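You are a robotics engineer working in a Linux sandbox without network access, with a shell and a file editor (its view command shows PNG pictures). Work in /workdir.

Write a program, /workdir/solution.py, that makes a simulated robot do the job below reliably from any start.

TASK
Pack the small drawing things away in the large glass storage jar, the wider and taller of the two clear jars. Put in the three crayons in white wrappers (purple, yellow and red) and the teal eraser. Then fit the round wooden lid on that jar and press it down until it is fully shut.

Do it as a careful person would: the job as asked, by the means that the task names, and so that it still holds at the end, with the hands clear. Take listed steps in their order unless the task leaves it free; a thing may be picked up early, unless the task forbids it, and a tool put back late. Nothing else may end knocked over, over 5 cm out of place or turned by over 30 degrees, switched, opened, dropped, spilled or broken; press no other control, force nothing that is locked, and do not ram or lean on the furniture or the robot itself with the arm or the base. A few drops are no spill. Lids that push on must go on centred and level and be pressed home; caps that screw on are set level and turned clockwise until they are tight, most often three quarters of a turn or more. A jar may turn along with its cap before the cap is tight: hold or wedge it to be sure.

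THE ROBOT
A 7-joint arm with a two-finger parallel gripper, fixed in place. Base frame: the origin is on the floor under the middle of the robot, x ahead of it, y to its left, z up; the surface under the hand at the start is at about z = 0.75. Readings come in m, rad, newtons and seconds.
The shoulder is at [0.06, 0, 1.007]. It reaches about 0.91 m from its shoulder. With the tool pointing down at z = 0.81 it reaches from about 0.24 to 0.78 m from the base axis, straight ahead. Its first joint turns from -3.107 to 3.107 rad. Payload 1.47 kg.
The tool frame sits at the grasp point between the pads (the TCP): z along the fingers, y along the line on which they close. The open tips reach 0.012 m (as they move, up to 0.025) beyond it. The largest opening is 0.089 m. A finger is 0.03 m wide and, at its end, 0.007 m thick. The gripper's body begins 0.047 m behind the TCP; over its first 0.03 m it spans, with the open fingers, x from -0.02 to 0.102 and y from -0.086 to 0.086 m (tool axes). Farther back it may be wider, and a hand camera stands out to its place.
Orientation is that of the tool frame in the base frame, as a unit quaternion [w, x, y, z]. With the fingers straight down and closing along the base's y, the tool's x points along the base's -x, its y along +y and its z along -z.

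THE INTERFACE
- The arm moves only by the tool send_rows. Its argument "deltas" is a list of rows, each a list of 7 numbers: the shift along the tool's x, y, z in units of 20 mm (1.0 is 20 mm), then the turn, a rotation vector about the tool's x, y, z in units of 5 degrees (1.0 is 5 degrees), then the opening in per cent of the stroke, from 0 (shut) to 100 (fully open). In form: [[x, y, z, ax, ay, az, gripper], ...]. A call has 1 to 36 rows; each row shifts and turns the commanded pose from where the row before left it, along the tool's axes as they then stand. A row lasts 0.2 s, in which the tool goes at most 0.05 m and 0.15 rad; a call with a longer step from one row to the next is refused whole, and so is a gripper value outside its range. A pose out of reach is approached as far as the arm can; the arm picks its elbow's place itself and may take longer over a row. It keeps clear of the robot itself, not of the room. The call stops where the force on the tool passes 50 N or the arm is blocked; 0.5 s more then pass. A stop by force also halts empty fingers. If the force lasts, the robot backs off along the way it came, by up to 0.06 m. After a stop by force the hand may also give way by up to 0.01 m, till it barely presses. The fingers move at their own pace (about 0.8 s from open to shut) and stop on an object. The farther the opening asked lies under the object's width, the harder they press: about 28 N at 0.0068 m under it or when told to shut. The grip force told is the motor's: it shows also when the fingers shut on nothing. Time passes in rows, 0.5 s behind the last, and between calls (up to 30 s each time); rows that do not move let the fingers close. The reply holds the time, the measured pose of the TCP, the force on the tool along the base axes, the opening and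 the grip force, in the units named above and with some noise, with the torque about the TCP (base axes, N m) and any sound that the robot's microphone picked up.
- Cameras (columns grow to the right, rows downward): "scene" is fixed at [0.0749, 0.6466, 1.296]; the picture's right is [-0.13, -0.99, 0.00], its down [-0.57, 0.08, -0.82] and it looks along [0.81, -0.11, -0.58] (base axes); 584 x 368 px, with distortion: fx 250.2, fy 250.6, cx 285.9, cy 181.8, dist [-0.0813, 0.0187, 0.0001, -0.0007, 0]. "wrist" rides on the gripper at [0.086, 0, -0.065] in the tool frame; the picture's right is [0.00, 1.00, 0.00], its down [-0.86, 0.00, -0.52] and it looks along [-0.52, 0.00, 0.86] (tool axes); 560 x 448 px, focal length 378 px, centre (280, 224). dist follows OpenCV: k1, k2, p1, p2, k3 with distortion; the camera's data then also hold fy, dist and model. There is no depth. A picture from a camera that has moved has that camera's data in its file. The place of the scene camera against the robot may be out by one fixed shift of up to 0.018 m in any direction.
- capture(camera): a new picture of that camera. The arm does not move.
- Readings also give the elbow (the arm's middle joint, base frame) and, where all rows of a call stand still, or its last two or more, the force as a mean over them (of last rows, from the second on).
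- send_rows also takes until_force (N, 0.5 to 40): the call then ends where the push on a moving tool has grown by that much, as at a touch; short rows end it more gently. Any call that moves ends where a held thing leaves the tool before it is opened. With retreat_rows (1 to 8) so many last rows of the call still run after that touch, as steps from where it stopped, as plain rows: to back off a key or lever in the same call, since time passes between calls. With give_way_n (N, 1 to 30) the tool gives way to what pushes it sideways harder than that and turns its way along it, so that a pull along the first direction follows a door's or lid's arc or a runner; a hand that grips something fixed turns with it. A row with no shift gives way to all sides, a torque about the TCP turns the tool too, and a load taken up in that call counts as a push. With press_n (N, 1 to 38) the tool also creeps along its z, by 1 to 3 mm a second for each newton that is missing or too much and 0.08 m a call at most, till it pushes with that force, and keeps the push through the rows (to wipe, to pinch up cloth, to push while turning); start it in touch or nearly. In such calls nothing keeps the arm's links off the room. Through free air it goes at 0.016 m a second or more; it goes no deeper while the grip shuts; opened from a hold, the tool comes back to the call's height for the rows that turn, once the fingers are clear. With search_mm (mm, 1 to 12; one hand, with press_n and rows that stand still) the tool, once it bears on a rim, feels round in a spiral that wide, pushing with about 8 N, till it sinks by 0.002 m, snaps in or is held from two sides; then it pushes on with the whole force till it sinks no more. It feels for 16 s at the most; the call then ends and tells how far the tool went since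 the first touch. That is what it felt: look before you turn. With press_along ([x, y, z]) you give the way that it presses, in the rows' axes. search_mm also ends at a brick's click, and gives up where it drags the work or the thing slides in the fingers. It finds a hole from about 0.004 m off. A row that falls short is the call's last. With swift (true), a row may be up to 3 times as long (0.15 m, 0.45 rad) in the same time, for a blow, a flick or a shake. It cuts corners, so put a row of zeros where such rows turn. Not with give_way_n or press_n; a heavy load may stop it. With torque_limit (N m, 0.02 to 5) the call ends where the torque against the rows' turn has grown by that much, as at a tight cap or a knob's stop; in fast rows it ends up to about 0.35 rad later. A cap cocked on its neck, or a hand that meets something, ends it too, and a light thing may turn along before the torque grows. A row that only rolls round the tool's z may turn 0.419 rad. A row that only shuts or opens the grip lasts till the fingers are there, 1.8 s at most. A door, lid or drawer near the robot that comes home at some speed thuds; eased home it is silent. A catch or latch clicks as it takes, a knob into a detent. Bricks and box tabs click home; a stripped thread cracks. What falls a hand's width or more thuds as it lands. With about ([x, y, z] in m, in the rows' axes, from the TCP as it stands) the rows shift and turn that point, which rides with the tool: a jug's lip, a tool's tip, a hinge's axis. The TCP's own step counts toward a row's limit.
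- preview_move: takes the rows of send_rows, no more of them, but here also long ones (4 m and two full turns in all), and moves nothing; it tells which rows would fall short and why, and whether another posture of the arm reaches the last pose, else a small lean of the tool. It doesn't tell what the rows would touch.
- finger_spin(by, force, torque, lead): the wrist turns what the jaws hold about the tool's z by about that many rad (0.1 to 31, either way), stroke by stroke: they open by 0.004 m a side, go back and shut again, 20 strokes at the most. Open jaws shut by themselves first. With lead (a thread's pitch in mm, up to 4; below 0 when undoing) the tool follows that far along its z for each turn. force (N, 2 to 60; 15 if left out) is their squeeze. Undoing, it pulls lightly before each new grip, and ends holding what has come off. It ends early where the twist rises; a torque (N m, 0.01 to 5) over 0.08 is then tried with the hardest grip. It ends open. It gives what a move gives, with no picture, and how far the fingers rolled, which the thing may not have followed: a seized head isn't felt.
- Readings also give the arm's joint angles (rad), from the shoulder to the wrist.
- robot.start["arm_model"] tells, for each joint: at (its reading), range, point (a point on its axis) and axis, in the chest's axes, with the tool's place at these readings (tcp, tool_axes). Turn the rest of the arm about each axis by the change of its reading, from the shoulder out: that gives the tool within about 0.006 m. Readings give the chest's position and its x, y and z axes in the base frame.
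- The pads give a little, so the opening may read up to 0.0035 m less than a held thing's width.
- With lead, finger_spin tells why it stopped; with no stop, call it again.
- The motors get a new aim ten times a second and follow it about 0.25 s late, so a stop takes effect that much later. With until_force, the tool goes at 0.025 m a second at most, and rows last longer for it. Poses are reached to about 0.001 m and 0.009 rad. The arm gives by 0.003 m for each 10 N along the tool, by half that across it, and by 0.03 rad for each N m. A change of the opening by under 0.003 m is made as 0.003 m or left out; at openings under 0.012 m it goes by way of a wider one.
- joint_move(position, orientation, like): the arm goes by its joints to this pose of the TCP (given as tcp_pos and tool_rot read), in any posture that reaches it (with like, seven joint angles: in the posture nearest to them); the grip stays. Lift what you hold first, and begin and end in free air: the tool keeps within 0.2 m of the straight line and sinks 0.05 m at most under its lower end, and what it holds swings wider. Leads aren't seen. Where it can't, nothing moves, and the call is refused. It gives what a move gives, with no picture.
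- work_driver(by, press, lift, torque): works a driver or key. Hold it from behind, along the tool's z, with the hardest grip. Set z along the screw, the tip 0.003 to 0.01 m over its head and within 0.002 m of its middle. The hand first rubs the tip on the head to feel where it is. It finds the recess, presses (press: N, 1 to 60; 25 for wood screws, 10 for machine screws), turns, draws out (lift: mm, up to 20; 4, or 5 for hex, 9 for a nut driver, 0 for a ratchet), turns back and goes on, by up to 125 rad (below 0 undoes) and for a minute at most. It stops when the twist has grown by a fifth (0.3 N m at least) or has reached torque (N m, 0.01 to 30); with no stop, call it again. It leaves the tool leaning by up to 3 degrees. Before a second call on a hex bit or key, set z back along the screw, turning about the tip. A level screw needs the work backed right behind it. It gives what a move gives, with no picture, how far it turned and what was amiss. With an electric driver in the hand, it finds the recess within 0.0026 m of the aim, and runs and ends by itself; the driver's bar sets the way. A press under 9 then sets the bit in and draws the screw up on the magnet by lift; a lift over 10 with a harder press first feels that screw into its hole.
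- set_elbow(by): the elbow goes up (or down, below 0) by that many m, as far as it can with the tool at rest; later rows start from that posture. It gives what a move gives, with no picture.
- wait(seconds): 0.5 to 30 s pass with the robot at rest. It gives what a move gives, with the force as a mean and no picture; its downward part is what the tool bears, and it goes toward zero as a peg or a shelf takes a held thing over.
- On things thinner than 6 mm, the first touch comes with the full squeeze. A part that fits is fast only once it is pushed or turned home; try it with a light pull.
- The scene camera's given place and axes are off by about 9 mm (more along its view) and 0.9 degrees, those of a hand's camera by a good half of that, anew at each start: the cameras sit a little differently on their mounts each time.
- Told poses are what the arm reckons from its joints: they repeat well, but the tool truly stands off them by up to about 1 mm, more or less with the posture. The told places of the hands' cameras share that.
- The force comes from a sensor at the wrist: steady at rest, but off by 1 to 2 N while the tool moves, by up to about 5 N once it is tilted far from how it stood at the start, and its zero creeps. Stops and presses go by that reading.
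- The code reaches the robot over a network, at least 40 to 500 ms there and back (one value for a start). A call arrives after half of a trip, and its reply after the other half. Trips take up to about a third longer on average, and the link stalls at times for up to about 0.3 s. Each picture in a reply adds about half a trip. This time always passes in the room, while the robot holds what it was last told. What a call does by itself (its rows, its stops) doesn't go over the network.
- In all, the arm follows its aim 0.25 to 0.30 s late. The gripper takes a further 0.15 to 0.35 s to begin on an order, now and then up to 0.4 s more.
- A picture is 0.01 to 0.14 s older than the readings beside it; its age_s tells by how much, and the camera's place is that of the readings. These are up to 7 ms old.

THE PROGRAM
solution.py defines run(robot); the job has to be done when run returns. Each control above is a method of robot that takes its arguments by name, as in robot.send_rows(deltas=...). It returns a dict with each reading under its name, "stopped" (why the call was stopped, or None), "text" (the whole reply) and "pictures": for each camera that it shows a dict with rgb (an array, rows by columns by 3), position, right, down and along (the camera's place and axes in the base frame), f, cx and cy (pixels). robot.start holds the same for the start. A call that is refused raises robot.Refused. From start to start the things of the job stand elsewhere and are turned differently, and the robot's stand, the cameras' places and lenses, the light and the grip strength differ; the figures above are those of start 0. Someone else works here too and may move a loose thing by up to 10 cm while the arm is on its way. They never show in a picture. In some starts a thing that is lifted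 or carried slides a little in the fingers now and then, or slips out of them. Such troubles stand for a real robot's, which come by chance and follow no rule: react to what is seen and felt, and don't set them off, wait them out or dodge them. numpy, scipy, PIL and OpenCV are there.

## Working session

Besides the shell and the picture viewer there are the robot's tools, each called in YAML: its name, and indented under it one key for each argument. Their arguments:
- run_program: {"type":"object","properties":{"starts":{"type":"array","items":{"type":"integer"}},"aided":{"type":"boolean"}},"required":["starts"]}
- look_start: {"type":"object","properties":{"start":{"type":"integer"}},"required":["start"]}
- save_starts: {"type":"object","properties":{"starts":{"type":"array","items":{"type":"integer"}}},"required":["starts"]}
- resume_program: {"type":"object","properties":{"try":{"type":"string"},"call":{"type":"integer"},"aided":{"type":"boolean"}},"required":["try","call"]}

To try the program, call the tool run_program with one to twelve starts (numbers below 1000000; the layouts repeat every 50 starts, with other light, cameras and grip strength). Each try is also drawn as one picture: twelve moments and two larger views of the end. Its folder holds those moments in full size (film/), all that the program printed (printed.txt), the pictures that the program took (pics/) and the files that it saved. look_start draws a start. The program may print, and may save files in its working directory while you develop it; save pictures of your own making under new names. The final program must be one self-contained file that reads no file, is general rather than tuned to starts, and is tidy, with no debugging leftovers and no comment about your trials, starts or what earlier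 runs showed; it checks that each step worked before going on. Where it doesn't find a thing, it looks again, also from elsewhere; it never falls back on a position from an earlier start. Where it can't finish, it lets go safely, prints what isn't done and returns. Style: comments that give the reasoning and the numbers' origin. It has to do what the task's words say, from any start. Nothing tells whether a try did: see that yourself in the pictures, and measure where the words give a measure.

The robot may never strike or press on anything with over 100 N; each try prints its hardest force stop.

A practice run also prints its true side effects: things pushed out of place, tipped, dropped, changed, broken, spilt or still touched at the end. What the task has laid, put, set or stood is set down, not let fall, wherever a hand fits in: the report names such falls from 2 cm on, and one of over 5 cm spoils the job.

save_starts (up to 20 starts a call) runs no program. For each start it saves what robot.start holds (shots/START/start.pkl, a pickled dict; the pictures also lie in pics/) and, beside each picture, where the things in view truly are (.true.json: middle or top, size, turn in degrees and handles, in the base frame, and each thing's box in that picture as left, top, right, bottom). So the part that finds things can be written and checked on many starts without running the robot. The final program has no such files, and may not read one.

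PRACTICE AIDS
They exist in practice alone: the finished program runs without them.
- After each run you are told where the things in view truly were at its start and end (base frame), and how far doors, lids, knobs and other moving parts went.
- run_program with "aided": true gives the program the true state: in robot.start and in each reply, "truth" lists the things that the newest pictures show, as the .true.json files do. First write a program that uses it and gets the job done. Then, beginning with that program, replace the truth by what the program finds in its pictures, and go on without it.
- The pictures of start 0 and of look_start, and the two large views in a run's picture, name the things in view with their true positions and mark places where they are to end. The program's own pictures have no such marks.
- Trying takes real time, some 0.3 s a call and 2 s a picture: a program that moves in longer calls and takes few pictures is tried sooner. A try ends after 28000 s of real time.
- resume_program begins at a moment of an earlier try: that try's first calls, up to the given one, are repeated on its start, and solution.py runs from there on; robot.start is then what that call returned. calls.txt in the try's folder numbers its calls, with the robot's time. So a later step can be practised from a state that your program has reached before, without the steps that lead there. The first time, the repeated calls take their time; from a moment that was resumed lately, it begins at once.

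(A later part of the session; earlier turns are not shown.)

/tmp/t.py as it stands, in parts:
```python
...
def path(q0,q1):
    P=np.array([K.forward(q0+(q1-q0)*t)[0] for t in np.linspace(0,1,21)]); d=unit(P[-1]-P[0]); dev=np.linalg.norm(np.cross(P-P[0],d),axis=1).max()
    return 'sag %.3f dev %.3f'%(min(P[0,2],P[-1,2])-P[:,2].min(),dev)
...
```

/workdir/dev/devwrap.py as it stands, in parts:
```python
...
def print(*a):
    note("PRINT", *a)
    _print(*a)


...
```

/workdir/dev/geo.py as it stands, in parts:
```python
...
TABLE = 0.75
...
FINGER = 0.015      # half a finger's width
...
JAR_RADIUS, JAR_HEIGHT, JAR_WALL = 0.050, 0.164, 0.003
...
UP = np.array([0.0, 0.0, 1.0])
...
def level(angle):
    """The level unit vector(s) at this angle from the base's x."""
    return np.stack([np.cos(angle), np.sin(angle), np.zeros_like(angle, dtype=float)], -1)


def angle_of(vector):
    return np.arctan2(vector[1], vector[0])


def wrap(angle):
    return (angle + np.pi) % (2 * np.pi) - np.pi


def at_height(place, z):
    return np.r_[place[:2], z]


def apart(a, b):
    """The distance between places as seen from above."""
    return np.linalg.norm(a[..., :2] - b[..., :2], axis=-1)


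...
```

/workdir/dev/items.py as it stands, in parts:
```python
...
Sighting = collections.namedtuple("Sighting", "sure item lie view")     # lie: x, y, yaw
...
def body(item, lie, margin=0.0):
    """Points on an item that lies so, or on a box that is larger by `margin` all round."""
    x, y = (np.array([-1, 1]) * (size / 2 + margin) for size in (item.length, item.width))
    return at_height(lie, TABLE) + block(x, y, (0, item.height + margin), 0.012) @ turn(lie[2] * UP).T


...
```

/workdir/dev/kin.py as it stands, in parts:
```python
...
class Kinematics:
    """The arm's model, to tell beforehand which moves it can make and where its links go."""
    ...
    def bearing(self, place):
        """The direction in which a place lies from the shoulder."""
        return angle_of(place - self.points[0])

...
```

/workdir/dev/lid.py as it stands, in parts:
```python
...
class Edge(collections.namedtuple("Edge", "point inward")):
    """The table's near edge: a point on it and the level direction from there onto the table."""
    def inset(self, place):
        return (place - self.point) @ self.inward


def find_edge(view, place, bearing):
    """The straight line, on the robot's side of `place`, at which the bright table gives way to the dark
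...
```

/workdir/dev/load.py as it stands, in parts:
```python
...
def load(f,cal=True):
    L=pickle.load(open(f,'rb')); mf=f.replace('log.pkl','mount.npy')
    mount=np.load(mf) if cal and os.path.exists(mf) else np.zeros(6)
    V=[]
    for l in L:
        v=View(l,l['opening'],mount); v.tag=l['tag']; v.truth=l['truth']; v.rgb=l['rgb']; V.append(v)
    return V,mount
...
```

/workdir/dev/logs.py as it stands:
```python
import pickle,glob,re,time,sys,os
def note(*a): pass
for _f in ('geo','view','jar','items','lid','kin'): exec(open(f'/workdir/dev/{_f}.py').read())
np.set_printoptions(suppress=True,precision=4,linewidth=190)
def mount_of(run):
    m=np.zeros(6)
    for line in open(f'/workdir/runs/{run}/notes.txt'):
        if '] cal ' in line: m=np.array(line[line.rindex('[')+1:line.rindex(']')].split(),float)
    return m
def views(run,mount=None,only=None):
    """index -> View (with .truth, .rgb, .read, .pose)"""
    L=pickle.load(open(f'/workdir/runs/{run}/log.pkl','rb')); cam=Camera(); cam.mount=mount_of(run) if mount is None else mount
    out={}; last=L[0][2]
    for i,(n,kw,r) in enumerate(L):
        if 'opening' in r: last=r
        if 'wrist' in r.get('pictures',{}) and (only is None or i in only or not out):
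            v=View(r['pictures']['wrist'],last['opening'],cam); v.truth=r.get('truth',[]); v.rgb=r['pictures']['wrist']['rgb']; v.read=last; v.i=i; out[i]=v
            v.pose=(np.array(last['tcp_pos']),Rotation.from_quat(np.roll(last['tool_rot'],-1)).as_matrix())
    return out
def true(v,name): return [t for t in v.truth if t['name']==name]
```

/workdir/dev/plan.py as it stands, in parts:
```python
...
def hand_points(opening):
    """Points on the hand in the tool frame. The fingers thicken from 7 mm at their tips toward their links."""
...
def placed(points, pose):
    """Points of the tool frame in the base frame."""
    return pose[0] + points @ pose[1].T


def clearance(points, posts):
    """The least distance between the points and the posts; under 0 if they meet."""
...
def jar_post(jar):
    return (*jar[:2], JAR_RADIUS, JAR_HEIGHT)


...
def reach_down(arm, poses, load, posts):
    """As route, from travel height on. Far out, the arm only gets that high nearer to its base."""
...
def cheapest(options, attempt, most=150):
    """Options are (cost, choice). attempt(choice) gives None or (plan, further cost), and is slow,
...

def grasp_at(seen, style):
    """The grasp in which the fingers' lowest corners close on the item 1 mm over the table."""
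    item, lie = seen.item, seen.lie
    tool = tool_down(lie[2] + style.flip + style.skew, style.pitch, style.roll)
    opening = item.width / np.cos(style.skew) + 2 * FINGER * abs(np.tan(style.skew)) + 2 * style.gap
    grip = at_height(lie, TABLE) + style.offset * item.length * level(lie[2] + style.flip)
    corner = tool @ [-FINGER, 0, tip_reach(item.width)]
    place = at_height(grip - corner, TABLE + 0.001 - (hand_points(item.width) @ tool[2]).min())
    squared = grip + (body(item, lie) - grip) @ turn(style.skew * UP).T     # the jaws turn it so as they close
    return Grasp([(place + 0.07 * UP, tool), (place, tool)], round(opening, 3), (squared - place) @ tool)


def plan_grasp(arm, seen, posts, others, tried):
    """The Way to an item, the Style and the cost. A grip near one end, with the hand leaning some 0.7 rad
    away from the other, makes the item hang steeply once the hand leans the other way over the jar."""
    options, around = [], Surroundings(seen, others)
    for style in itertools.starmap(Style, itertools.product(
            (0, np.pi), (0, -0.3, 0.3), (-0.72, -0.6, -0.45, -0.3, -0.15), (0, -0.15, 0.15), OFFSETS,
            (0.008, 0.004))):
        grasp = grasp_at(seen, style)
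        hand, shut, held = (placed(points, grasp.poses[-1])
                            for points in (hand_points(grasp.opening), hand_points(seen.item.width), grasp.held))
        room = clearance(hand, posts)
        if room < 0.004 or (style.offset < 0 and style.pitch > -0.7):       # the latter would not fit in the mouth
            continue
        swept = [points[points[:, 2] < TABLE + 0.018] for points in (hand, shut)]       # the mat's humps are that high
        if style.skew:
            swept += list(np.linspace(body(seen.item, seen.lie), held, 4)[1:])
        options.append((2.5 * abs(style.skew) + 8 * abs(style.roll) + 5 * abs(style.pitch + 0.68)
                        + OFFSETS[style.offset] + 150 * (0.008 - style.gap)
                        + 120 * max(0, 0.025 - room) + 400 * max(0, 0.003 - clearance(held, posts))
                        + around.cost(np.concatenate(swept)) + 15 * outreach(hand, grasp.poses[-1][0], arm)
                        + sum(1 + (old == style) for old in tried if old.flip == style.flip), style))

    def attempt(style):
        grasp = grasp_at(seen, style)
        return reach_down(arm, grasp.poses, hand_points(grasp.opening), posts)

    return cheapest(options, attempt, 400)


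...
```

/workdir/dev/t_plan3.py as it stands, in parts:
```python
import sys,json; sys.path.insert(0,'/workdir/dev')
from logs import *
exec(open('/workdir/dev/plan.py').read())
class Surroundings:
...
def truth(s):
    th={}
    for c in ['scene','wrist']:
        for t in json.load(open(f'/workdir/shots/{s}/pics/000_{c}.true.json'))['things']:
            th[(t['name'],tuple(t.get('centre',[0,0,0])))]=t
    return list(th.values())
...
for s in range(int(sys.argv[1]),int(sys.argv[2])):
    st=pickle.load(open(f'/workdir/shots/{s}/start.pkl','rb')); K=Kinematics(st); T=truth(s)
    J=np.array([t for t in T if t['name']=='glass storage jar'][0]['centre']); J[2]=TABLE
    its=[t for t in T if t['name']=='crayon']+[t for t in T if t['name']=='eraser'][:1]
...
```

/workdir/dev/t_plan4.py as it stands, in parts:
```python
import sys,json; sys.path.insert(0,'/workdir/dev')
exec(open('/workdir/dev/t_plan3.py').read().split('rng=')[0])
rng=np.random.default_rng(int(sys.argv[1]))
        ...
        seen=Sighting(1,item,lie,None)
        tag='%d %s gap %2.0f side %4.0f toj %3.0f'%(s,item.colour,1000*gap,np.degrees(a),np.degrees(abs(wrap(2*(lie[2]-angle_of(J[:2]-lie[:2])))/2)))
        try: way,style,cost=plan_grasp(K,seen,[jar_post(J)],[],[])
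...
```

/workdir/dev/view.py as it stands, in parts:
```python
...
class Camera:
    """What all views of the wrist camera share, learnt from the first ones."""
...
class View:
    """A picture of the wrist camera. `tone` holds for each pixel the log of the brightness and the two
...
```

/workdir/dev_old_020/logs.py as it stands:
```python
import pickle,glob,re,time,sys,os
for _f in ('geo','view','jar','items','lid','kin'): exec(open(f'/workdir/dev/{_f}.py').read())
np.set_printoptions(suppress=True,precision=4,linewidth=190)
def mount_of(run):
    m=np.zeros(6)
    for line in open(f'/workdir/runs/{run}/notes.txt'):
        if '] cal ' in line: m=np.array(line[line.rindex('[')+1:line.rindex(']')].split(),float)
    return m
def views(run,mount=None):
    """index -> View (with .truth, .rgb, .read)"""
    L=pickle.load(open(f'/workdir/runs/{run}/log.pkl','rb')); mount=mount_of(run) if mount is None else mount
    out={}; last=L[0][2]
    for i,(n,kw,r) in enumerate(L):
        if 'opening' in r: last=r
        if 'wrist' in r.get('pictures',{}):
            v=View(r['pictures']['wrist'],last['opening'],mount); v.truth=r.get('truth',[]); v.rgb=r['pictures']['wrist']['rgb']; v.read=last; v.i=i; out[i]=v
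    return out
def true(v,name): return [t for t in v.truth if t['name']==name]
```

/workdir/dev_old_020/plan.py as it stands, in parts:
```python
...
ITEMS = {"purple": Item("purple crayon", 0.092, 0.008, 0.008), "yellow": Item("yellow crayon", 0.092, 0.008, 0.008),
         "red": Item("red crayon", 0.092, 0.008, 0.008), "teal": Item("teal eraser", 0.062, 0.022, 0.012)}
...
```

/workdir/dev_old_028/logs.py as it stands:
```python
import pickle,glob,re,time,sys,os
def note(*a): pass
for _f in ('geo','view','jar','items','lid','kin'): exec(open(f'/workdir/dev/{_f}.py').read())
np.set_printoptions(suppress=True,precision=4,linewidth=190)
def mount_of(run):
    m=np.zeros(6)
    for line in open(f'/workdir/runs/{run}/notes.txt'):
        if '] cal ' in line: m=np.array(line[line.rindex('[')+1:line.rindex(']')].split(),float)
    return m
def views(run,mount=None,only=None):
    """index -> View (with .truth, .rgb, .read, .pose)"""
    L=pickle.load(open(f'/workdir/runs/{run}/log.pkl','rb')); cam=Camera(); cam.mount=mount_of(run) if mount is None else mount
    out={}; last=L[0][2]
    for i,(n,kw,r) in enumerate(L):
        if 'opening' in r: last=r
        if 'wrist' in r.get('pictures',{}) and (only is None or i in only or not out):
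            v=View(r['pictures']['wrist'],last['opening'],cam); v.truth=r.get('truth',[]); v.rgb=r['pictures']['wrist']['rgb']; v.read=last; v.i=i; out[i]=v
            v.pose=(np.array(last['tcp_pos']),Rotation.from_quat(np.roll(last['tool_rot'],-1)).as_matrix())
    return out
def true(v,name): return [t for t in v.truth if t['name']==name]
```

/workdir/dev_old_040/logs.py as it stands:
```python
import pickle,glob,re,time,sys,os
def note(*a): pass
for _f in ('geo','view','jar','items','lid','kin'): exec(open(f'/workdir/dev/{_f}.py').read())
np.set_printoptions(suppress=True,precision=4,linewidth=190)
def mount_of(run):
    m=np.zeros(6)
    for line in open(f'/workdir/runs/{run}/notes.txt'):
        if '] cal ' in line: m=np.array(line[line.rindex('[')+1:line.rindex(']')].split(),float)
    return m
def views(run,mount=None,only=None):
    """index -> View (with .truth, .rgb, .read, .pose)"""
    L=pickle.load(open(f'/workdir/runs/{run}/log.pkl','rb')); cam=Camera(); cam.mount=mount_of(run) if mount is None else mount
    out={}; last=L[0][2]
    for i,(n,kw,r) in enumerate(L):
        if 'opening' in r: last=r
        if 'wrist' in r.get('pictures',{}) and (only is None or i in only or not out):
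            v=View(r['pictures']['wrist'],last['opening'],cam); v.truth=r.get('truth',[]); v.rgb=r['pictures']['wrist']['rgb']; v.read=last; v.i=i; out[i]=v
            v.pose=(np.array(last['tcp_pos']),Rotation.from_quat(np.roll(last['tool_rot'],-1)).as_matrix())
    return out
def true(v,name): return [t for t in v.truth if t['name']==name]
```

```bash
cd /workdir; cat > dev/t_plan5.py <<'EOF'
import sys,json; sys.path.insert(0,'/workdir/dev')
exec(open('/workdir/dev/t_plan3.py').read().split('rng=')[0])
src=open('/workdir/dev/plan.py').read()
g=src[src.index('def grasp_at'):src.index('def plan_grasp')].replace('[-FINGER, 0, tip','[FINGER * np.sign(style.pitch), 0, tip'); exec(g)
def wide(arm,seen,posts):
    options=[]
    for style in itertools.starmap(Style,itertools.product((0,np.pi),(0,-0.3,0.3,-0.6,0.6),(-1.0,-0.85,-0.72,-0.45,-0.2,0,0.2,0.4),(0,-0.15,0.15,-0.3,0.3),(0.45,0.3,0,-0.3,-0.45),(0.004,))):
        grasp=grasp_at(seen,style); room=clearance(placed(hand_points(grasp.opening),grasp.poses[-1]),posts)
        if room>0.004: options.append((5*abs(style.skew)**2*3+10*abs(style.roll)+(abs(style.offset)>0.4)+120*max(0,0.015-room)+4*max(0,-0.72-style.pitch),style))
    def attempt(style):
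        grasp=grasp_at(seen,style); return reach_down(arm,grasp.poses,hand_points(grasp.opening),posts)
    return len(options),cheapest(options,attempt,600)
rng=np.random.default_rng(int(sys.argv[1]))
done=open('/workdir/v/l2.txt').read()
for s in range(int(sys.argv[1]),int(sys.argv[2])):
    st=pickle.load(open(f'/workdir/shots/{s}/start.pkl','rb')); K=Kinematics(st); T=truth(s)
    J=np.array([t for t in T if t['name']=='glass storage jar'][0]['centre']); J[2]=TABLE
    for item in (ITEMS[0],ITEMS[3])*2:
        while True:
            a=rng.uniform(-np.pi,np.pi); lie=np.r_[(J+rng.uniform(0.05,0.11)*level(K.bearing(J)+a))[:2],rng.uniform(0,7)]
            gap=apart(body(item,lie),J).min()-JAR_RADIUS
            if 0<gap<0.015: break
        seen=Sighting(1,item,lie,None)
        tag='%d %s gap %2.0f side %4.0f toj %3.0f'%(s,item.colour,1000*gap,np.degrees(a),np.degrees(abs(wrap(2*(lie[2]-angle_of(J[:2]-lie[:2])))/2)))
        if tag+' NONE' not in done: continue
        try: n,(way,style,cost)=wide(K,seen,[jar_post(J)])
        except Trouble: print(tag,'r%.2f'%np.hypot(*lie[:2]),'NONE',flush=True); continue
        print(tag,'r%.2f'%np.hypot(*lie[:2]),'c%.1f'%cost,*['%.2g'%x for x in style[1:5]],flush=True)
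EOF
(timeout 560 python3 dev/t_plan5.py 0 20 > v/l0.txt 2>&1 & timeout 560 python3 dev/t_plan5.py 20 40 > v/l1.txt 2>&1 & wait); cat v/l0.txt v/l1.txt | sort -k2,2 -k6,6n | sed 's/purple/p/;s/teal/t/;s/gap //;s/side //;s/toj //' | paste - - 
```

```text
24 p  2 -167  86 r0.64 c7.5 0 -0.85 -0.3 0.45	15 p 10 -125  86 r0.60 c6.0 0 -0.85 -0.15 0.45
26 p 14  -98  87 r0.58 c7.0 0 -1 -0.15 0.3	35 p  3  -74  52 r0.79 c7.5 0 -0.2 -0.3 -0.45
25 p  4  -43  52 r0.73 c6.7 0 -0.2 -0.3 -0.45	17 p  1  -38   9 r0.77 c4.2 0 -0.2 -0.15 -0.45
8 p 13  -38   7 r0.77 c3.1 0 -0.2 -0.15 -0.45	6 p  5  -27  42 r0.77 c8.0 0.3 0.4 0.3 0.3
16 p  4  -26   3 r0.76 c2.9 0 -0.2 0 -0.45	15 p  1  -25  71 r0.69 NONE
12 p  0  -22   6 r0.70 c1.3 0 0 0 -0.45	21 p  3  -15  13 r0.74 c2.9 0 -0.2 0 -0.45
31 p  2  -11  70 r0.67 c5.6 -0.3 -1 0 0.45	14 p  8  -10  14 r0.81 NONE
21 p 13   -7  66 r0.72 c7.9 -0.3 -1 0.15 0.45	34 p  2    6  83 r0.62 c6.3 0 -1 0.15 0.45
36 p  7   17  62 r0.72 NONE	27 p 12   31  44 r0.78 c7.3 0 -0.45 0.3 -0.45
0 p  0   49  55 r0.78 NONE	10 p 13   76  32 r0.75 c3.3 0 0 0.3 -0.3
35 p  1  130  60 r0.72 c4.7 0 0.4 0.15 -0.45	2 p  3  156  83 r0.53 c6.4 0 -1 -0.15 0.45
5 p  1  178  10 r0.39 c4.1 0 0 -0.15 -0.3	3 t 12 -165   8 r0.36 c5.2 0.3 0.4 0.3 -0.3
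25 t  1 -164  76 r0.61 c7.9 0 -1 0.3 0.45	4 t 12 -159  87 r0.51 c6.0 0 -0.85 -0.15 0.45
30 t  2  -95  68 r0.63 NONE	22 t  2  -87  83 r0.75 NONE
38 t  7  -77  68 r0.65 NONE	0 t  5  -72  61 r0.77 NONE
20 t  8  -62  48 r0.73 c5.2 0 0 -0.3 -0.45	11 t  7  -50  46 r0.68 c5.0 0 0 -0.3 -0.45
10 t  7  -47  45 r0.79 NONE	26 t  9  -42  46 r0.66 c4.7 0 0 -0.3 -0.3
2 t  5  -27  26 r0.67 c4.5 -0.3 0.2 0 -0.45	36 t  5  -21  10 r0.74 c7.6 0 0 -0.3 -0.45
36 t  7  -12  17 r0.75 c11.8 0.6 -0.2 -0.3 -0.45	18 t  9  -11  86 r0.60 c6.6 0 -1 -0.15 0.45
38 t  9   -2  17 r0.72 c3.9 0 0 0 -0.45	13 t  1    4  87 r0.71 NONE
28 t 11   11  14 r0.66 c2.4 0 0.2 0 -0.45	30 t 11   13  42 r0.72 c5.3 0 -0.2 0.3 -0.3
11 t  4   16  13 r0.70 c4.7 0 0.2 0.15 -0.45	23 t 13   17  15 r0.86 NONE
37 t  1   18  73 r0.73 NONE	17 t  6   24  21 r0.77 c9.1 -0.3 0 0.3 -0.45
33 t  1   28  13 r0.76 c12.5 -0.6 -0.2 0.3 -0.45	0 t 11   38  22 r0.82 c8.4 -0.3 -0.45 0.3 -0.45
14 t  7   40  17 r0.78 c6.0 0 0.2 0.3 -0.45	20 t  1   42  31 r0.74 c6.8 -0.3 -0.2 0.3 -0.45
12 t  2   55  76 r0.64 NONE	14 t  9   56  29 r0.76 c5.6 -0.3 -0.2 0.3 -0.3
24 t  9   60  15 r0.74 c4.8 0 0.2 0.3 -0.45	35 t  3   61  67 r0.79 NONE
13 t  2   62  31 r0.69 c5.3 0.3 0.2 0 -0.45	39 t 13   62  84 r0.69 c6.6 0 -1 0.15 0.45
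1 t  0   68  55 r0.56 c5.8 0.3 0.4 0.15 -0.45	7 t  2   71  65 r0.56 c10.9 0.6 0.4 0.15 -0.45
16 t 13   79  87 r0.68 c5.5 0 -1 0.15 0.3	37 t 15   83  86 r0.67 c4.9 0 -0.85 0.15 0.3
22 t  9  137  77 r0.69 c8.7 0.3 -0.85 -0.3 0.45	9 t  5  177  88 r0.43 NONE
```

```bash
cd /workdir; cat > dev/t_plan6.py <<'EOF'
import sys,json; sys.path.insert(0,'/workdir/dev')
exec(open('/workdir/dev/t_plan3.py').read().split('rng=')[0])
V=level(np.pi/4)
rng=np.random.default_rng(int(sys.argv[1]))
done=open('/workdir/v/l2.txt').read()
for s in range(int(sys.argv[1]),int(sys.argv[2])):
    st=pickle.load(open(f'/workdir/shots/{s}/start.pkl','rb')); K=Kinematics(st); T=truth(s)
    J=np.array([t for t in T if t['name']=='glass storage jar'][0]['centre']); J[2]=TABLE
    v=View(st['pictures']['wrist'],0.089,Camera()); U=level(3*np.pi/4); e=find_edge(v,0.56*V+0.2*U+TABLE*UP,np.pi/4) or find_edge(v,0.56*V-0.15*U+TABLE*UP,np.pi/4); e=0.435+0.05*round((0.56-e.inset(0.56*V)-0.435)/0.05)
    edge=Edge(e*V+TABLE*UP,V)
    for item in (ITEMS[0],ITEMS[3])*2:
        while True:
            a=rng.uniform(-np.pi,np.pi); lie=np.r_[(J+rng.uniform(0.05,0.11)*level(K.bearing(J)+a))[:2],rng.uniform(0,7)]
            gap=apart(body(item,lie),J).min()-JAR_RADIUS
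            if 0<gap<0.015: break
        seen=Sighting(1,item,lie,None)
        tag='%d %s gap %2.0f side %4.0f toj %3.0f'%(s,item.colour,1000*gap,np.degrees(a),np.degrees(abs(wrap(2*(lie[2]-angle_of(J[:2]-lie[:2])))/2)))
        if tag+' NONE' not in done: continue
        if edge.inset(at_height(lie,TABLE))<0.005: continue
        spots=[J+0.04*level(x) for x in np.radians(np.arange(0,360,30))]
        spots=sorted([p for p in spots if edge.inset(p)>min(0.055,edge.inset(J)-0.001) and apart(body(item,lie),p).min()>JAR_RADIUS+gap],key=lambda p:-apart(body(item,lie),p).min())
        res='NONE'
        for k,p in enumerate(spots):
            try: res='ok k%d c%.1f'%(k,plan_grasp(K,seen,[jar_post(p)],[],[])[2]); break
            except Trouble: pass
        print(tag,'r%.2f'%np.hypot(*lie[:2]),res,flush=True)
EOF
(timeout 570 python3 dev/t_plan6.py 0 20 > v/l0.txt 2>&1 & timeout 570 python3 dev/t_plan6.py 20 40 > v/l1.txt 2>&1 & wait); cat v/l0.txt v/l1.txt | sort -k2,2 -k6,6n | sed 's/purple/p/;s/teal/t/;s/gap //;s/side //;s/toj //' | paste - - - 
```

```text
24 p  2 -167  86 r0.64 ok k0 c3.0	15 p 10 -125  86 r0.60 ok k0 c2.3	26 p 14  -98  87 r0.58 ok k0 c2.5
35 p  3  -74  52 r0.79 ok k0 c7.5	25 p  4  -43  52 r0.73 ok k0 c6.7	17 p  1  -38   9 r0.77 ok k0 c8.1
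8 p 13  -38   7 r0.77 ok k0 c5.2	6 p  5  -27  42 r0.77 ok k0 c7.2	16 p  4  -26   3 r0.76 ok k0 c7.0
15 p  1  -25  71 r0.69 ok k0 c5.0	12 p  0  -22   6 r0.70 ok k0 c7.1	21 p  3  -15  13 r0.74 ok k0 c6.9
31 p  2  -11  70 r0.67 ok k0 c1.3	14 p  8  -10  14 r0.81 ok k1 c8.3	21 p 13   -7  66 r0.72 ok k0 c3.9
34 p  2    6  83 r0.62 ok k0 c3.2	36 p  7   17  62 r0.72 ok k0 c5.2	27 p 12   31  44 r0.78 ok k0 c5.8
0 p  0   49  55 r0.78 ok k0 c6.4	10 p 13   76  32 r0.75 ok k0 c5.0	35 p  1  130  60 r0.72 ok k0 c2.4
2 p  3  156  83 r0.53 ok k0 c3.0	25 t  1 -164  76 r0.61 ok k0 c2.6	4 t 12 -159  87 r0.51 ok k0 c1.4
30 t  2  -95  68 r0.63 ok k0 c4.0	22 t  2  -87  83 r0.75 ok k0 c4.5	38 t  7  -77  68 r0.65 ok k0 c5.4
0 t  5  -72  61 r0.77 ok k0 c7.9	20 t  8  -62  48 r0.73 ok k0 c6.5	11 t  7  -50  46 r0.68 ok k0 c5.8
10 t  7  -47  45 r0.79 ok k0 c7.7	26 t  9  -42  46 r0.66 ok k0 c4.2	2 t  5  -27  26 r0.67 ok k0 c4.0
36 t  5  -21  10 r0.74 ok k0 c9.5	36 t  7  -12  17 r0.75 ok k0 c8.1	18 t  9  -11  86 r0.60 ok k0 c1.1
38 t  9   -2  17 r0.72 ok k0 c7.1	13 t  1    4  87 r0.71 ok k0 c8.1	28 t 11   11  14 r0.66 ok k0 c6.3
30 t 11   13  42 r0.72 ok k0 c5.3	11 t  4   16  13 r0.70 ok k0 c9.1	23 t 13   17  15 r0.86 NONE
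37 t  1   18  73 r0.73 ok k0 c5.7	17 t  6   24  21 r0.77 NONE	33 t  1   28  13 r0.76 NONE
0 t 11   38  22 r0.82 ok k0 c8.0	14 t  7   40  17 r0.78 NONE	20 t  1   42  31 r0.74 ok k0 c8.0
12 t  2   55  76 r0.64 ok k0 c6.1	14 t  9   56  29 r0.76 ok k0 c6.2	24 t  9   60  15 r0.74 ok k0 c7.9
35 t  3   61  67 r0.79 ok k0 c5.7	13 t  2   62  31 r0.69 ok k0 c5.9	39 t 13   62  84 r0.69 ok k0 c2.5
1 t  0   68  55 r0.56 ok k0 c4.1	7 t  2   71  65 r0.56 ok k0 c5.4	16 t 13   79  87 r0.68 ok k0 c0.9
37 t 15   83  86 r0.67 ok k0 c1.0	22 t  9  137  77 r0.69 ok k0 c2.7	9 t  5  177  88 r0.43 ok k0 c2.0
```

```bash
cd /workdir; ls; ls dev; wc -l dev/{geo,view,jar,items,lid,kin,plan,arm,desk,job,devwrap}.py; cat dev/build.sh
```

```text
dev
dev_old_016
dev_old_020
dev_old_028
dev_old_040
pics
runs
shots
solution.py
start0
v
arm.py
base.py
brief.sh
build.sh
desk.py
devwrap.py
e1.py
e2.py
e3.py
e4.py
e5.py
e6.py
geo.py
grips.py
gv.py
injar.py
items.py
jar.py
job.py
jumps.py
kin.py
lay.py
lid.py
lidlog.py
load.py
logs.py
mkres.py
mont.py
plan.py
res.py
show.py
slides.py
slips.py
t_cal.py
t_col.py
t_cr.py
t_edge.py
t_edge2.py
t_er.py
t_er2.py
t_fit.py
t_grasp.py
t_hinge.py
t_inj.py
t_inj2.py
t_it.py
t_items.py
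t_jar.py
t_jl.py
t_jv.py
t_lid.py
t_lidplan.py
t_lift.py
t_pinch.py
t_plan.py
t_plan2.py
t_plan3.py
t_plan4.py
t_plan5.py
t_plan6.py
t_prof.py
t_prof2.py
t_scores.py
t_v.py
view.py
x1.py
x2.py
x3.py
x4.py
x5.py
x6.py
x7.py
x8.py
x9.py
   93 dev/geo.py
  177 dev/view.py
   87 dev/jar.py
  128 dev/items.py
   93 dev/lid.py
  108 dev/kin.py
  362 dev/plan.py
  142 dev/arm.py
  206 dev/desk.py
  340 dev/job.py
   46 dev/devwrap.py
 1782 total
#!/bin/sh
cd /workdir/dev
python3 - "$@" <<'PY'
import sys
parts=[open(f+'.py').read().strip('\n') for f in ('geo','view','jar','items','lid','kin','plan','arm','desk','job')]
s='\n\n\n'.join(parts)+'\n'
for f in sys.argv[1:]: s+='\n\n'+open(f+'.py').read()
s+=open('devwrap.py').read()
open('../solution.py','w').write(s); compile(s,'s','exec')
PY
```

```bash
cd /workdir; cat dev/job.py
```

```text
# ---------------------------------------------------------------- the job

IN_MOUTH = 0.0042   # over home: the lid stands 2 mm high on its gasket, but 5 mm or more with its plug on the rim


class Job:
    def __init__(self, robot):
        self.arm = Arm(robot)
        self.desk = Desk(self.arm)
        self.outside = list(ITEMS)      # the items that are not yet in the jar
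        self.delivered = {}             # for each item that has been lifted: whether it was let go inside the jar
        self.tried = {item: [] for item in ITEMS}       # the Styles in which each has been reached for
        self.way_back = None    # for what the jaws hold: the Way to where it lay, the opening, and a pose clear of it
        self.is_shut = False

    def do(self):
        self.desk.survey()
        self.pack()
        if not self.outside:
            self.shut()

    def let_go(self):
        """Sets down what the jaws hold where it came from, and lifts the hand clear."""
        arm = self.arm
        if arm.loaded:
            way, opening, clear = self.way_back
            arm.swing(way)
            arm.go(way.poses[1:-1], 0.02)
            arm.glide(way.poses[-1:], 0.004, until_force=4)
            arm.grip(opening)
            arm.glide([clear], 0.01)
        arm.rise()

    def check_hold(self):
        if not self.arm.loaded:
            raise Trouble("it slipped out of the fingers")

    # ---- the small things

    def pack(self):
        """Gets the items into the jar, looking afresh after every mishap."""
        for _ in range(30):
            item = None
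            try:
                self.let_go()
                self.desk.settle_doubt()
                item, way = self.choose()
                if item is None:
                    return
                if self.put_in(item, self.pick(item, way)):
                    self.outside.remove(item)
            except Trouble as trouble:
                print(f"{item.name if item else 'packing'}: {trouble}; trying again")

    def plan_for(self, item):
        return plan_grasp(self.arm, self.desk.lying[item], self.desk.posts(), self.desk.others(item), self.tried[item])

    def choose(self):
        """The item to take next and the Way to it: the first of the list, unless it is hemmed in and
        another is easier. None for both if no item can be had."""
        choices = []
        for item in list(self.outside):
            if self.desk.seek_item(item):
                with contextlib.suppress(Trouble):
                    way, _, cost = self.plan_for(item)
                    if cost < 3:
                        return item, way
                    choices.append((cost, item, way))
            elif item in self.delivered:        # it is hidden in the jar, or else out of reach for good
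                self.outside.remove(item)
        return min(choices, key=lambda choice: choice[0], default=(0, None, None))[1:]

    def approach(self, item, way):
        """Brings the fingers 0.07 m over the item. A look from above sets the grasp's style, and one from
        there its exact place. Gives the Way and the Grasp."""
        arm, desk = self.arm, self.desk
        arm.grip(STROKE)
        arm.swing(way)
        desk.sight_item(item)
        way, style, _ = self.plan_for(item)
        note("grasp", item.colour, np.array(style), way.joints)
        planned = desk.lying[item]
        arm.swing(way)
        arm.grip(grasp_at(planned, style).opening)
        arm.go(way.poses[1:-1])
        seen = desk.sight_item(item)
        if seen.item != planned.item or apart(body(seen.item, seen.lie), body(seen.item, planned.lie)).max() > 0.008:
            raise Trouble("it has been moved")
        self.tried[item].append(style)
        grasp = grasp_at(seen, style)
        return Way([way.poses[0], *grasp.poses], way.joints), grasp

    def pick(self, item, way):
        """Takes and lifts the item; gives points on it in the tool frame."""
        arm, desk = self.arm, self.desk
        way, grasp = self.approach(item, way)
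        high, near, down = way.poses
        arm.go([near], within=0.001)
        if arm.glide([down], 0.005, until_force=5):
            # Stopped over the item's middle, the fingers stand on something. Only if that happens
            # from every side is it what the item lies on.
            if arm.place[2] - down[0][2] > item.height / 2 - 0.0015 and len(self.tried[item]) <= 3:
                raise Trouble("the fingers came down on something")
            arm.shift(0.0015 * UP)      # off what they met, so that they do not drag it as they close
        note("down", arm.place - down[0], arm.now["wrist_force"])
        arm.grip(0)
        note("grip", arm.opening, arm.now["grasp_force"], arm.now["wrist_force"])
        if not arm.holds(item.width, item.height):
            if arm.loaded:
                arm.grip(max(grasp.opening, arm.opening + 0.006))
            raise Trouble("the fingers missed it")
        self.way_back = way, grasp.opening, near
        self.delivered[item] = False
        del desk.lying[item]
        inward = desk.edge and plan_lift(arm, grasp.held, desk.posts(), desk.edge)
        note("lift", desk.edge and desk.edge.inset(arm.place), inward and inward[1][0] - arm.place)
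        arm.glide(inward or [near, high], 0.025)
        return grasp.held

    def put_in(self, item, held):
        """Lowers the held item into the jar and lets go. True if it is then seen in there."""
        arm, desk = self.arm, self.desk
        opening = arm.opening + 0.012
        for _ in range(4):
            self.check_hold()
            desk.settle_doubt()
            way = plan_drop(arm, held, opening, desk.jar)
            high, near, inside = way.poses
            arm.swing(way)
            arm.go([near])
            self.check_hold()
            if not desk.jar_shows(arm.look(), "over"):
                continue
            arm.glide([inside], 0.005, until_force=3)
            note("lower", arm.place - inside[0])
            before = arm.look()
            self.check_hold()
            # What is in the jar may stop it a little early; the rim would stop it 0.06 m early or more.
            if arm.place[2] - inside[0][2] > 0.04:
                desk.jar_in_doubt = True
                raise Trouble("it catches on the rim")
            if desk.jar_shows(before, "inside"):
                arm.grip(opening)
                self.delivered[item] = True
                gained = colour_gained(before, arm.look(), desk.jar, item.colour)
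                note("gained", gained)
                arm.go([near, high], within=0.005)
                return gained > 30      # a crayon's butt alone covers some 90 pixels
            arm.go([near, high], within=0.005)
        raise Trouble("the jar does not stay in one place")

    # ---- the lid

    def shut(self):
        """Works the lid from wherever it is found, one step for each look, until it is home."""
        desk, pushes, is_level = self.desk, [], False
        for _ in range(20):
            try:
                self.let_go()
                desk.settle_doubt()
                lid = desk.lid_on_jar() if desk.lid is None else None
                if lid is None:
                    self.bring_lid(pushes)
                elif not self.press(lid, is_level):
                    is_level = not self.draw_in(lid)
            except Trouble as trouble:
                print(f"lid: {trouble}; trying again")
                desk.jar_in_doubt = True
            if self.is_shut:
                return

    def bring_lid(self, pushes):
        """Takes the lid to the jar if it can be pinched where it lies, or else pushes it toward the edge."""
        arm, desk = self.arm, self.desk
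        view = desk.sight_lid()
        pinch = plan_pinch(arm, desk.lid, desk.edge, desk.jar)
        if pinch:
            self.pinch(pinch[0])
            self.lay_on(pinch[0].middle, pinch[0].side)
        else:
            way, push = plan_push(arm, desk.lid, desk.edge, desk.jar, view, pushes)
            pushes.append(push)
            self.slide(way, push)
            desk.lid = push.end

    def slide(self, way, push):
        arm = self.arm
        _, above, behind, end = way.poses
        note("push", push.start, push.end - push.start, push[2:], way.joints)
        arm.swing(way)
        arm.grip(push.opening)
        arm.go([above], within=0.001)
        self.desk.check_lid(push.start)
        if arm.glide([behind], 0.005, until_force=4):
            raise Trouble("the fingers came down on something")
        blocked = arm.glide([end], 0.005, until_force=6)        # the lid slides at about 1 N
        if not blocked:
            arm.go([end], 0.005, within=0.0015)
        back = 0.006 * unit(behind[0] - end[0])
        arm.shift(back, back + 0.04 * UP, step=0.01)
        if blocked:
            raise Trouble("something is in its way")

    def pinch(self, pinch):
        """Takes the overhanging lid by its faces and lifts it."""
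        arm = self.arm
        high, back, grip = pinch.way.poses
        note("pinch", pinch.middle, np.degrees(angle_of(grip[1][:, 2])), pinch.way.joints)
        arm.swing(pinch.way)
        arm.grip(PINCH_OPENING)
        arm.go([back], 0.02, within=0.001)
        arm.glide([grip], 0.004, until_force=4)
        note("at lid", arm.place - grip[0], arm.now["wrist_force"], arm.joints)
        if apart(arm.place, grip[0]) < 0.005:
            arm.grip(0)
        note("grip", arm.opening, arm.now["grasp_force"], arm.now["wrist_force"])
        if not arm.holds(LID_HEIGHT):
            arm.grip(PINCH_OPENING)
            raise Trouble("the fingers missed it")
        over = at_height(pinch.lift[-1][0], high[0][2]), high[1]
        self.way_back = Way([over, *pinch.lift[::-1]], pinch.way.joints), PINCH_OPENING, back
        self.desk.lid = None
        arm.go(pinch.lift[1:], 0.015, within=0.004)
        self.check_hold()

    def lay_on(self, middle, side):
        """Sets the held lid's far edge on the rim and draws the fingers out, so that it sinks into the mouth."""
        arm, desk = self.arm, self.desk

        def measure(view, before):
            """The lid may have slid in the fingers."""
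            found = lid_in_jaws(view, arm.pose, side)
            note("in jaws", found, side)
            return before if found is None else found

        arm.snapped = False
        middle = measure(arm.look(), middle)
        way, heading = plan_hinge(arm, arm.pose, arm.joints, middle, side, desk.jar)
        arm.go(way.poses[1:-1], 0.02)
        view = arm.look()
        self.check_hold()
        middle = measure(view, middle)
        view.hide(placed(lid_points(middle), arm.pose))
        if not desk.jar_shows(view, "beside"):
            raise Trouble("the jar does not show where it stood")

        place, tool = hinge_poses(desk.jar, middle, heading, side)[-1]
        arm.go([(place + 0.015 * UP, tool)], 0.01, within=0.0007)
        touched = arm.glide([(place - 0.009 * UP, tool)], 0.002, until_force=2)     # it may sit askew in the jaws
        note("hinge", np.degrees(heading - arm.bearing(desk.jar)), arm.place - place, arm.now["wrist_force"], arm.joints)
        self.check_hold()
        # The plug would meet the rim 10 mm sooner than the flange does.
        if not touched or arm.place[2] - place[2] > 0.004:
            arm.shift(0.04 * UP, step=0.01)
            raise Trouble("it does not meet the rim where it should")
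        # The hand rises by nearly as much as the lower finger drops, so the lid stays on that finger.
        arm.jaws = LID_HEIGHT + 0.005
        arm.shift(0.002 * side * tool[:, 1])
        arm.pause(3)
        arm.shift(-0.036 * level(heading), step=0.002)

    def hover(self, spot):
        """Brings the shut fingers over this spot of the lid; gives their pose on it once it is home."""
        way = plan_press(self.arm, spot)
        self.arm.swing(way)
        self.arm.grip(0)
        self.arm.go(way.poses[1:-1])
        return way.poses[-1]

    def feel_lid(self, home, start):
        """Lowers the fingers on the lid from `start` over `home`; gives how much higher than that they touch."""
        place, tool = home
        self.arm.go([(place + start * UP, tool)], 0.01, within=0.001)
        # At 2 mm a second the arm's lag adds only 2 N to the touch, too little to seat a lid that is off centre.
        if not any(self.arm.glide([(place + height * UP, tool)], step, until_force=2)
                   for height, step in ((0.005, 0.001), (-0.005, 0.0004))):
            raise Trouble("the fingers do not find it on the jar")
        note("feel", self.arm.place - place, self.arm.now["wrist_force"])
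        return self.arm.place[2] - place[2]

    def draw_in(self, lid):
        """A lid whose plug has caught on the rim is high on that side, mostly the one that it lies off to, and
        its low side may be wedged in the mouth. Borne down over the rim and worked out and back by 3 mm,
        it comes level and slides in. False if no side is high."""
        arm, jar = self.arm, self.desk.jar
        self.desk.jar_in_doubt = True       # it may be dragged along
        for outward in level(angle_of(lid - jar) + np.pi * np.array([0, 1, 0.5, -0.5])):
            home = self.hover(jar + 0.044 * outward)
            if self.feel_lid(home, 0.035) > 0.7 * PLUG:
                arm.glide([home], 0.001, until_force=4)     # a press would gather speed while the lid swings down
                for out in (0.003, -0.003) * 2:
                    if arm.place[2] - home[0][2] > IN_MOUTH:
                        arm.bear(12, [home[0] + out * outward])
                        note("draw", out, arm.place - home[0], arm.now["wrist_force"])
                return True
        return False

    def press(self, lid, is_level):
        """Presses the lid; True if it is then home. Unless all its sides have been felt to be level,
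        a lid that lies off the middle or high is not pressed."""
        arm, jar = self.arm, self.desk.jar
        if apart(lid, jar) > (0.008 if is_level else 0.005):        # the plug has 3 mm of play
            return False
        home = self.hover(lid)
        self.desk.check_lid(lid)
        if self.feel_lid(home, 0.018) > IN_MOUTH and not is_level:
            return False

        # It only snaps in when it is centred. The pads hold on it better than it does on the glass,
        # so a light touch draws it there.
        centred = arm.place + jar - at_table(lid)
        for _ in range(3):
            if apart(arm.place, centred) > 0.0005 and not arm.snapped:
                arm.bear(4, [centred])
        # No harder than it takes, but one step more after the snap, so that it is all the way home.
        for force in (12, 20, 28, 38):
            was_home = arm.snapped
            arm.bear(force, [centred])
            note("press", force, arm.place - home[0], arm.place - centred, arm.now["wrist_force"], arm.snapped)
            if was_home:
                break
        if not arm.snapped:     # the jar may stand a little off its measured place
            arm.bear(20, [*(centred + 0.0025 * level(np.arange(0, 7.0))), centred])
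        arm.shift(0.012 * UP, step=0.01)
        self.is_shut = arm.snapped and self.feel_lid(home, 0.012) < IN_MOUTH
        return self.is_shut


def run(robot):
    job = Job(robot)
    for step in (job.do, job.let_go):
        try:
            step()
        except Trouble as trouble:
            print(f"stopped: {trouble}")
    undone = [f"the {item.name} is not in the jar" for item in job.outside]
    undone += [f"the {item.name} slipped away and was not found again"
               for item in ITEMS if item not in job.outside and not job.delivered[item]]
    undone += [] if job.is_shut else ["the jar is not shut"]
    print("not done: " + "; ".join(undone) if undone else "done: all four things are in the jar, and it is shut")
```

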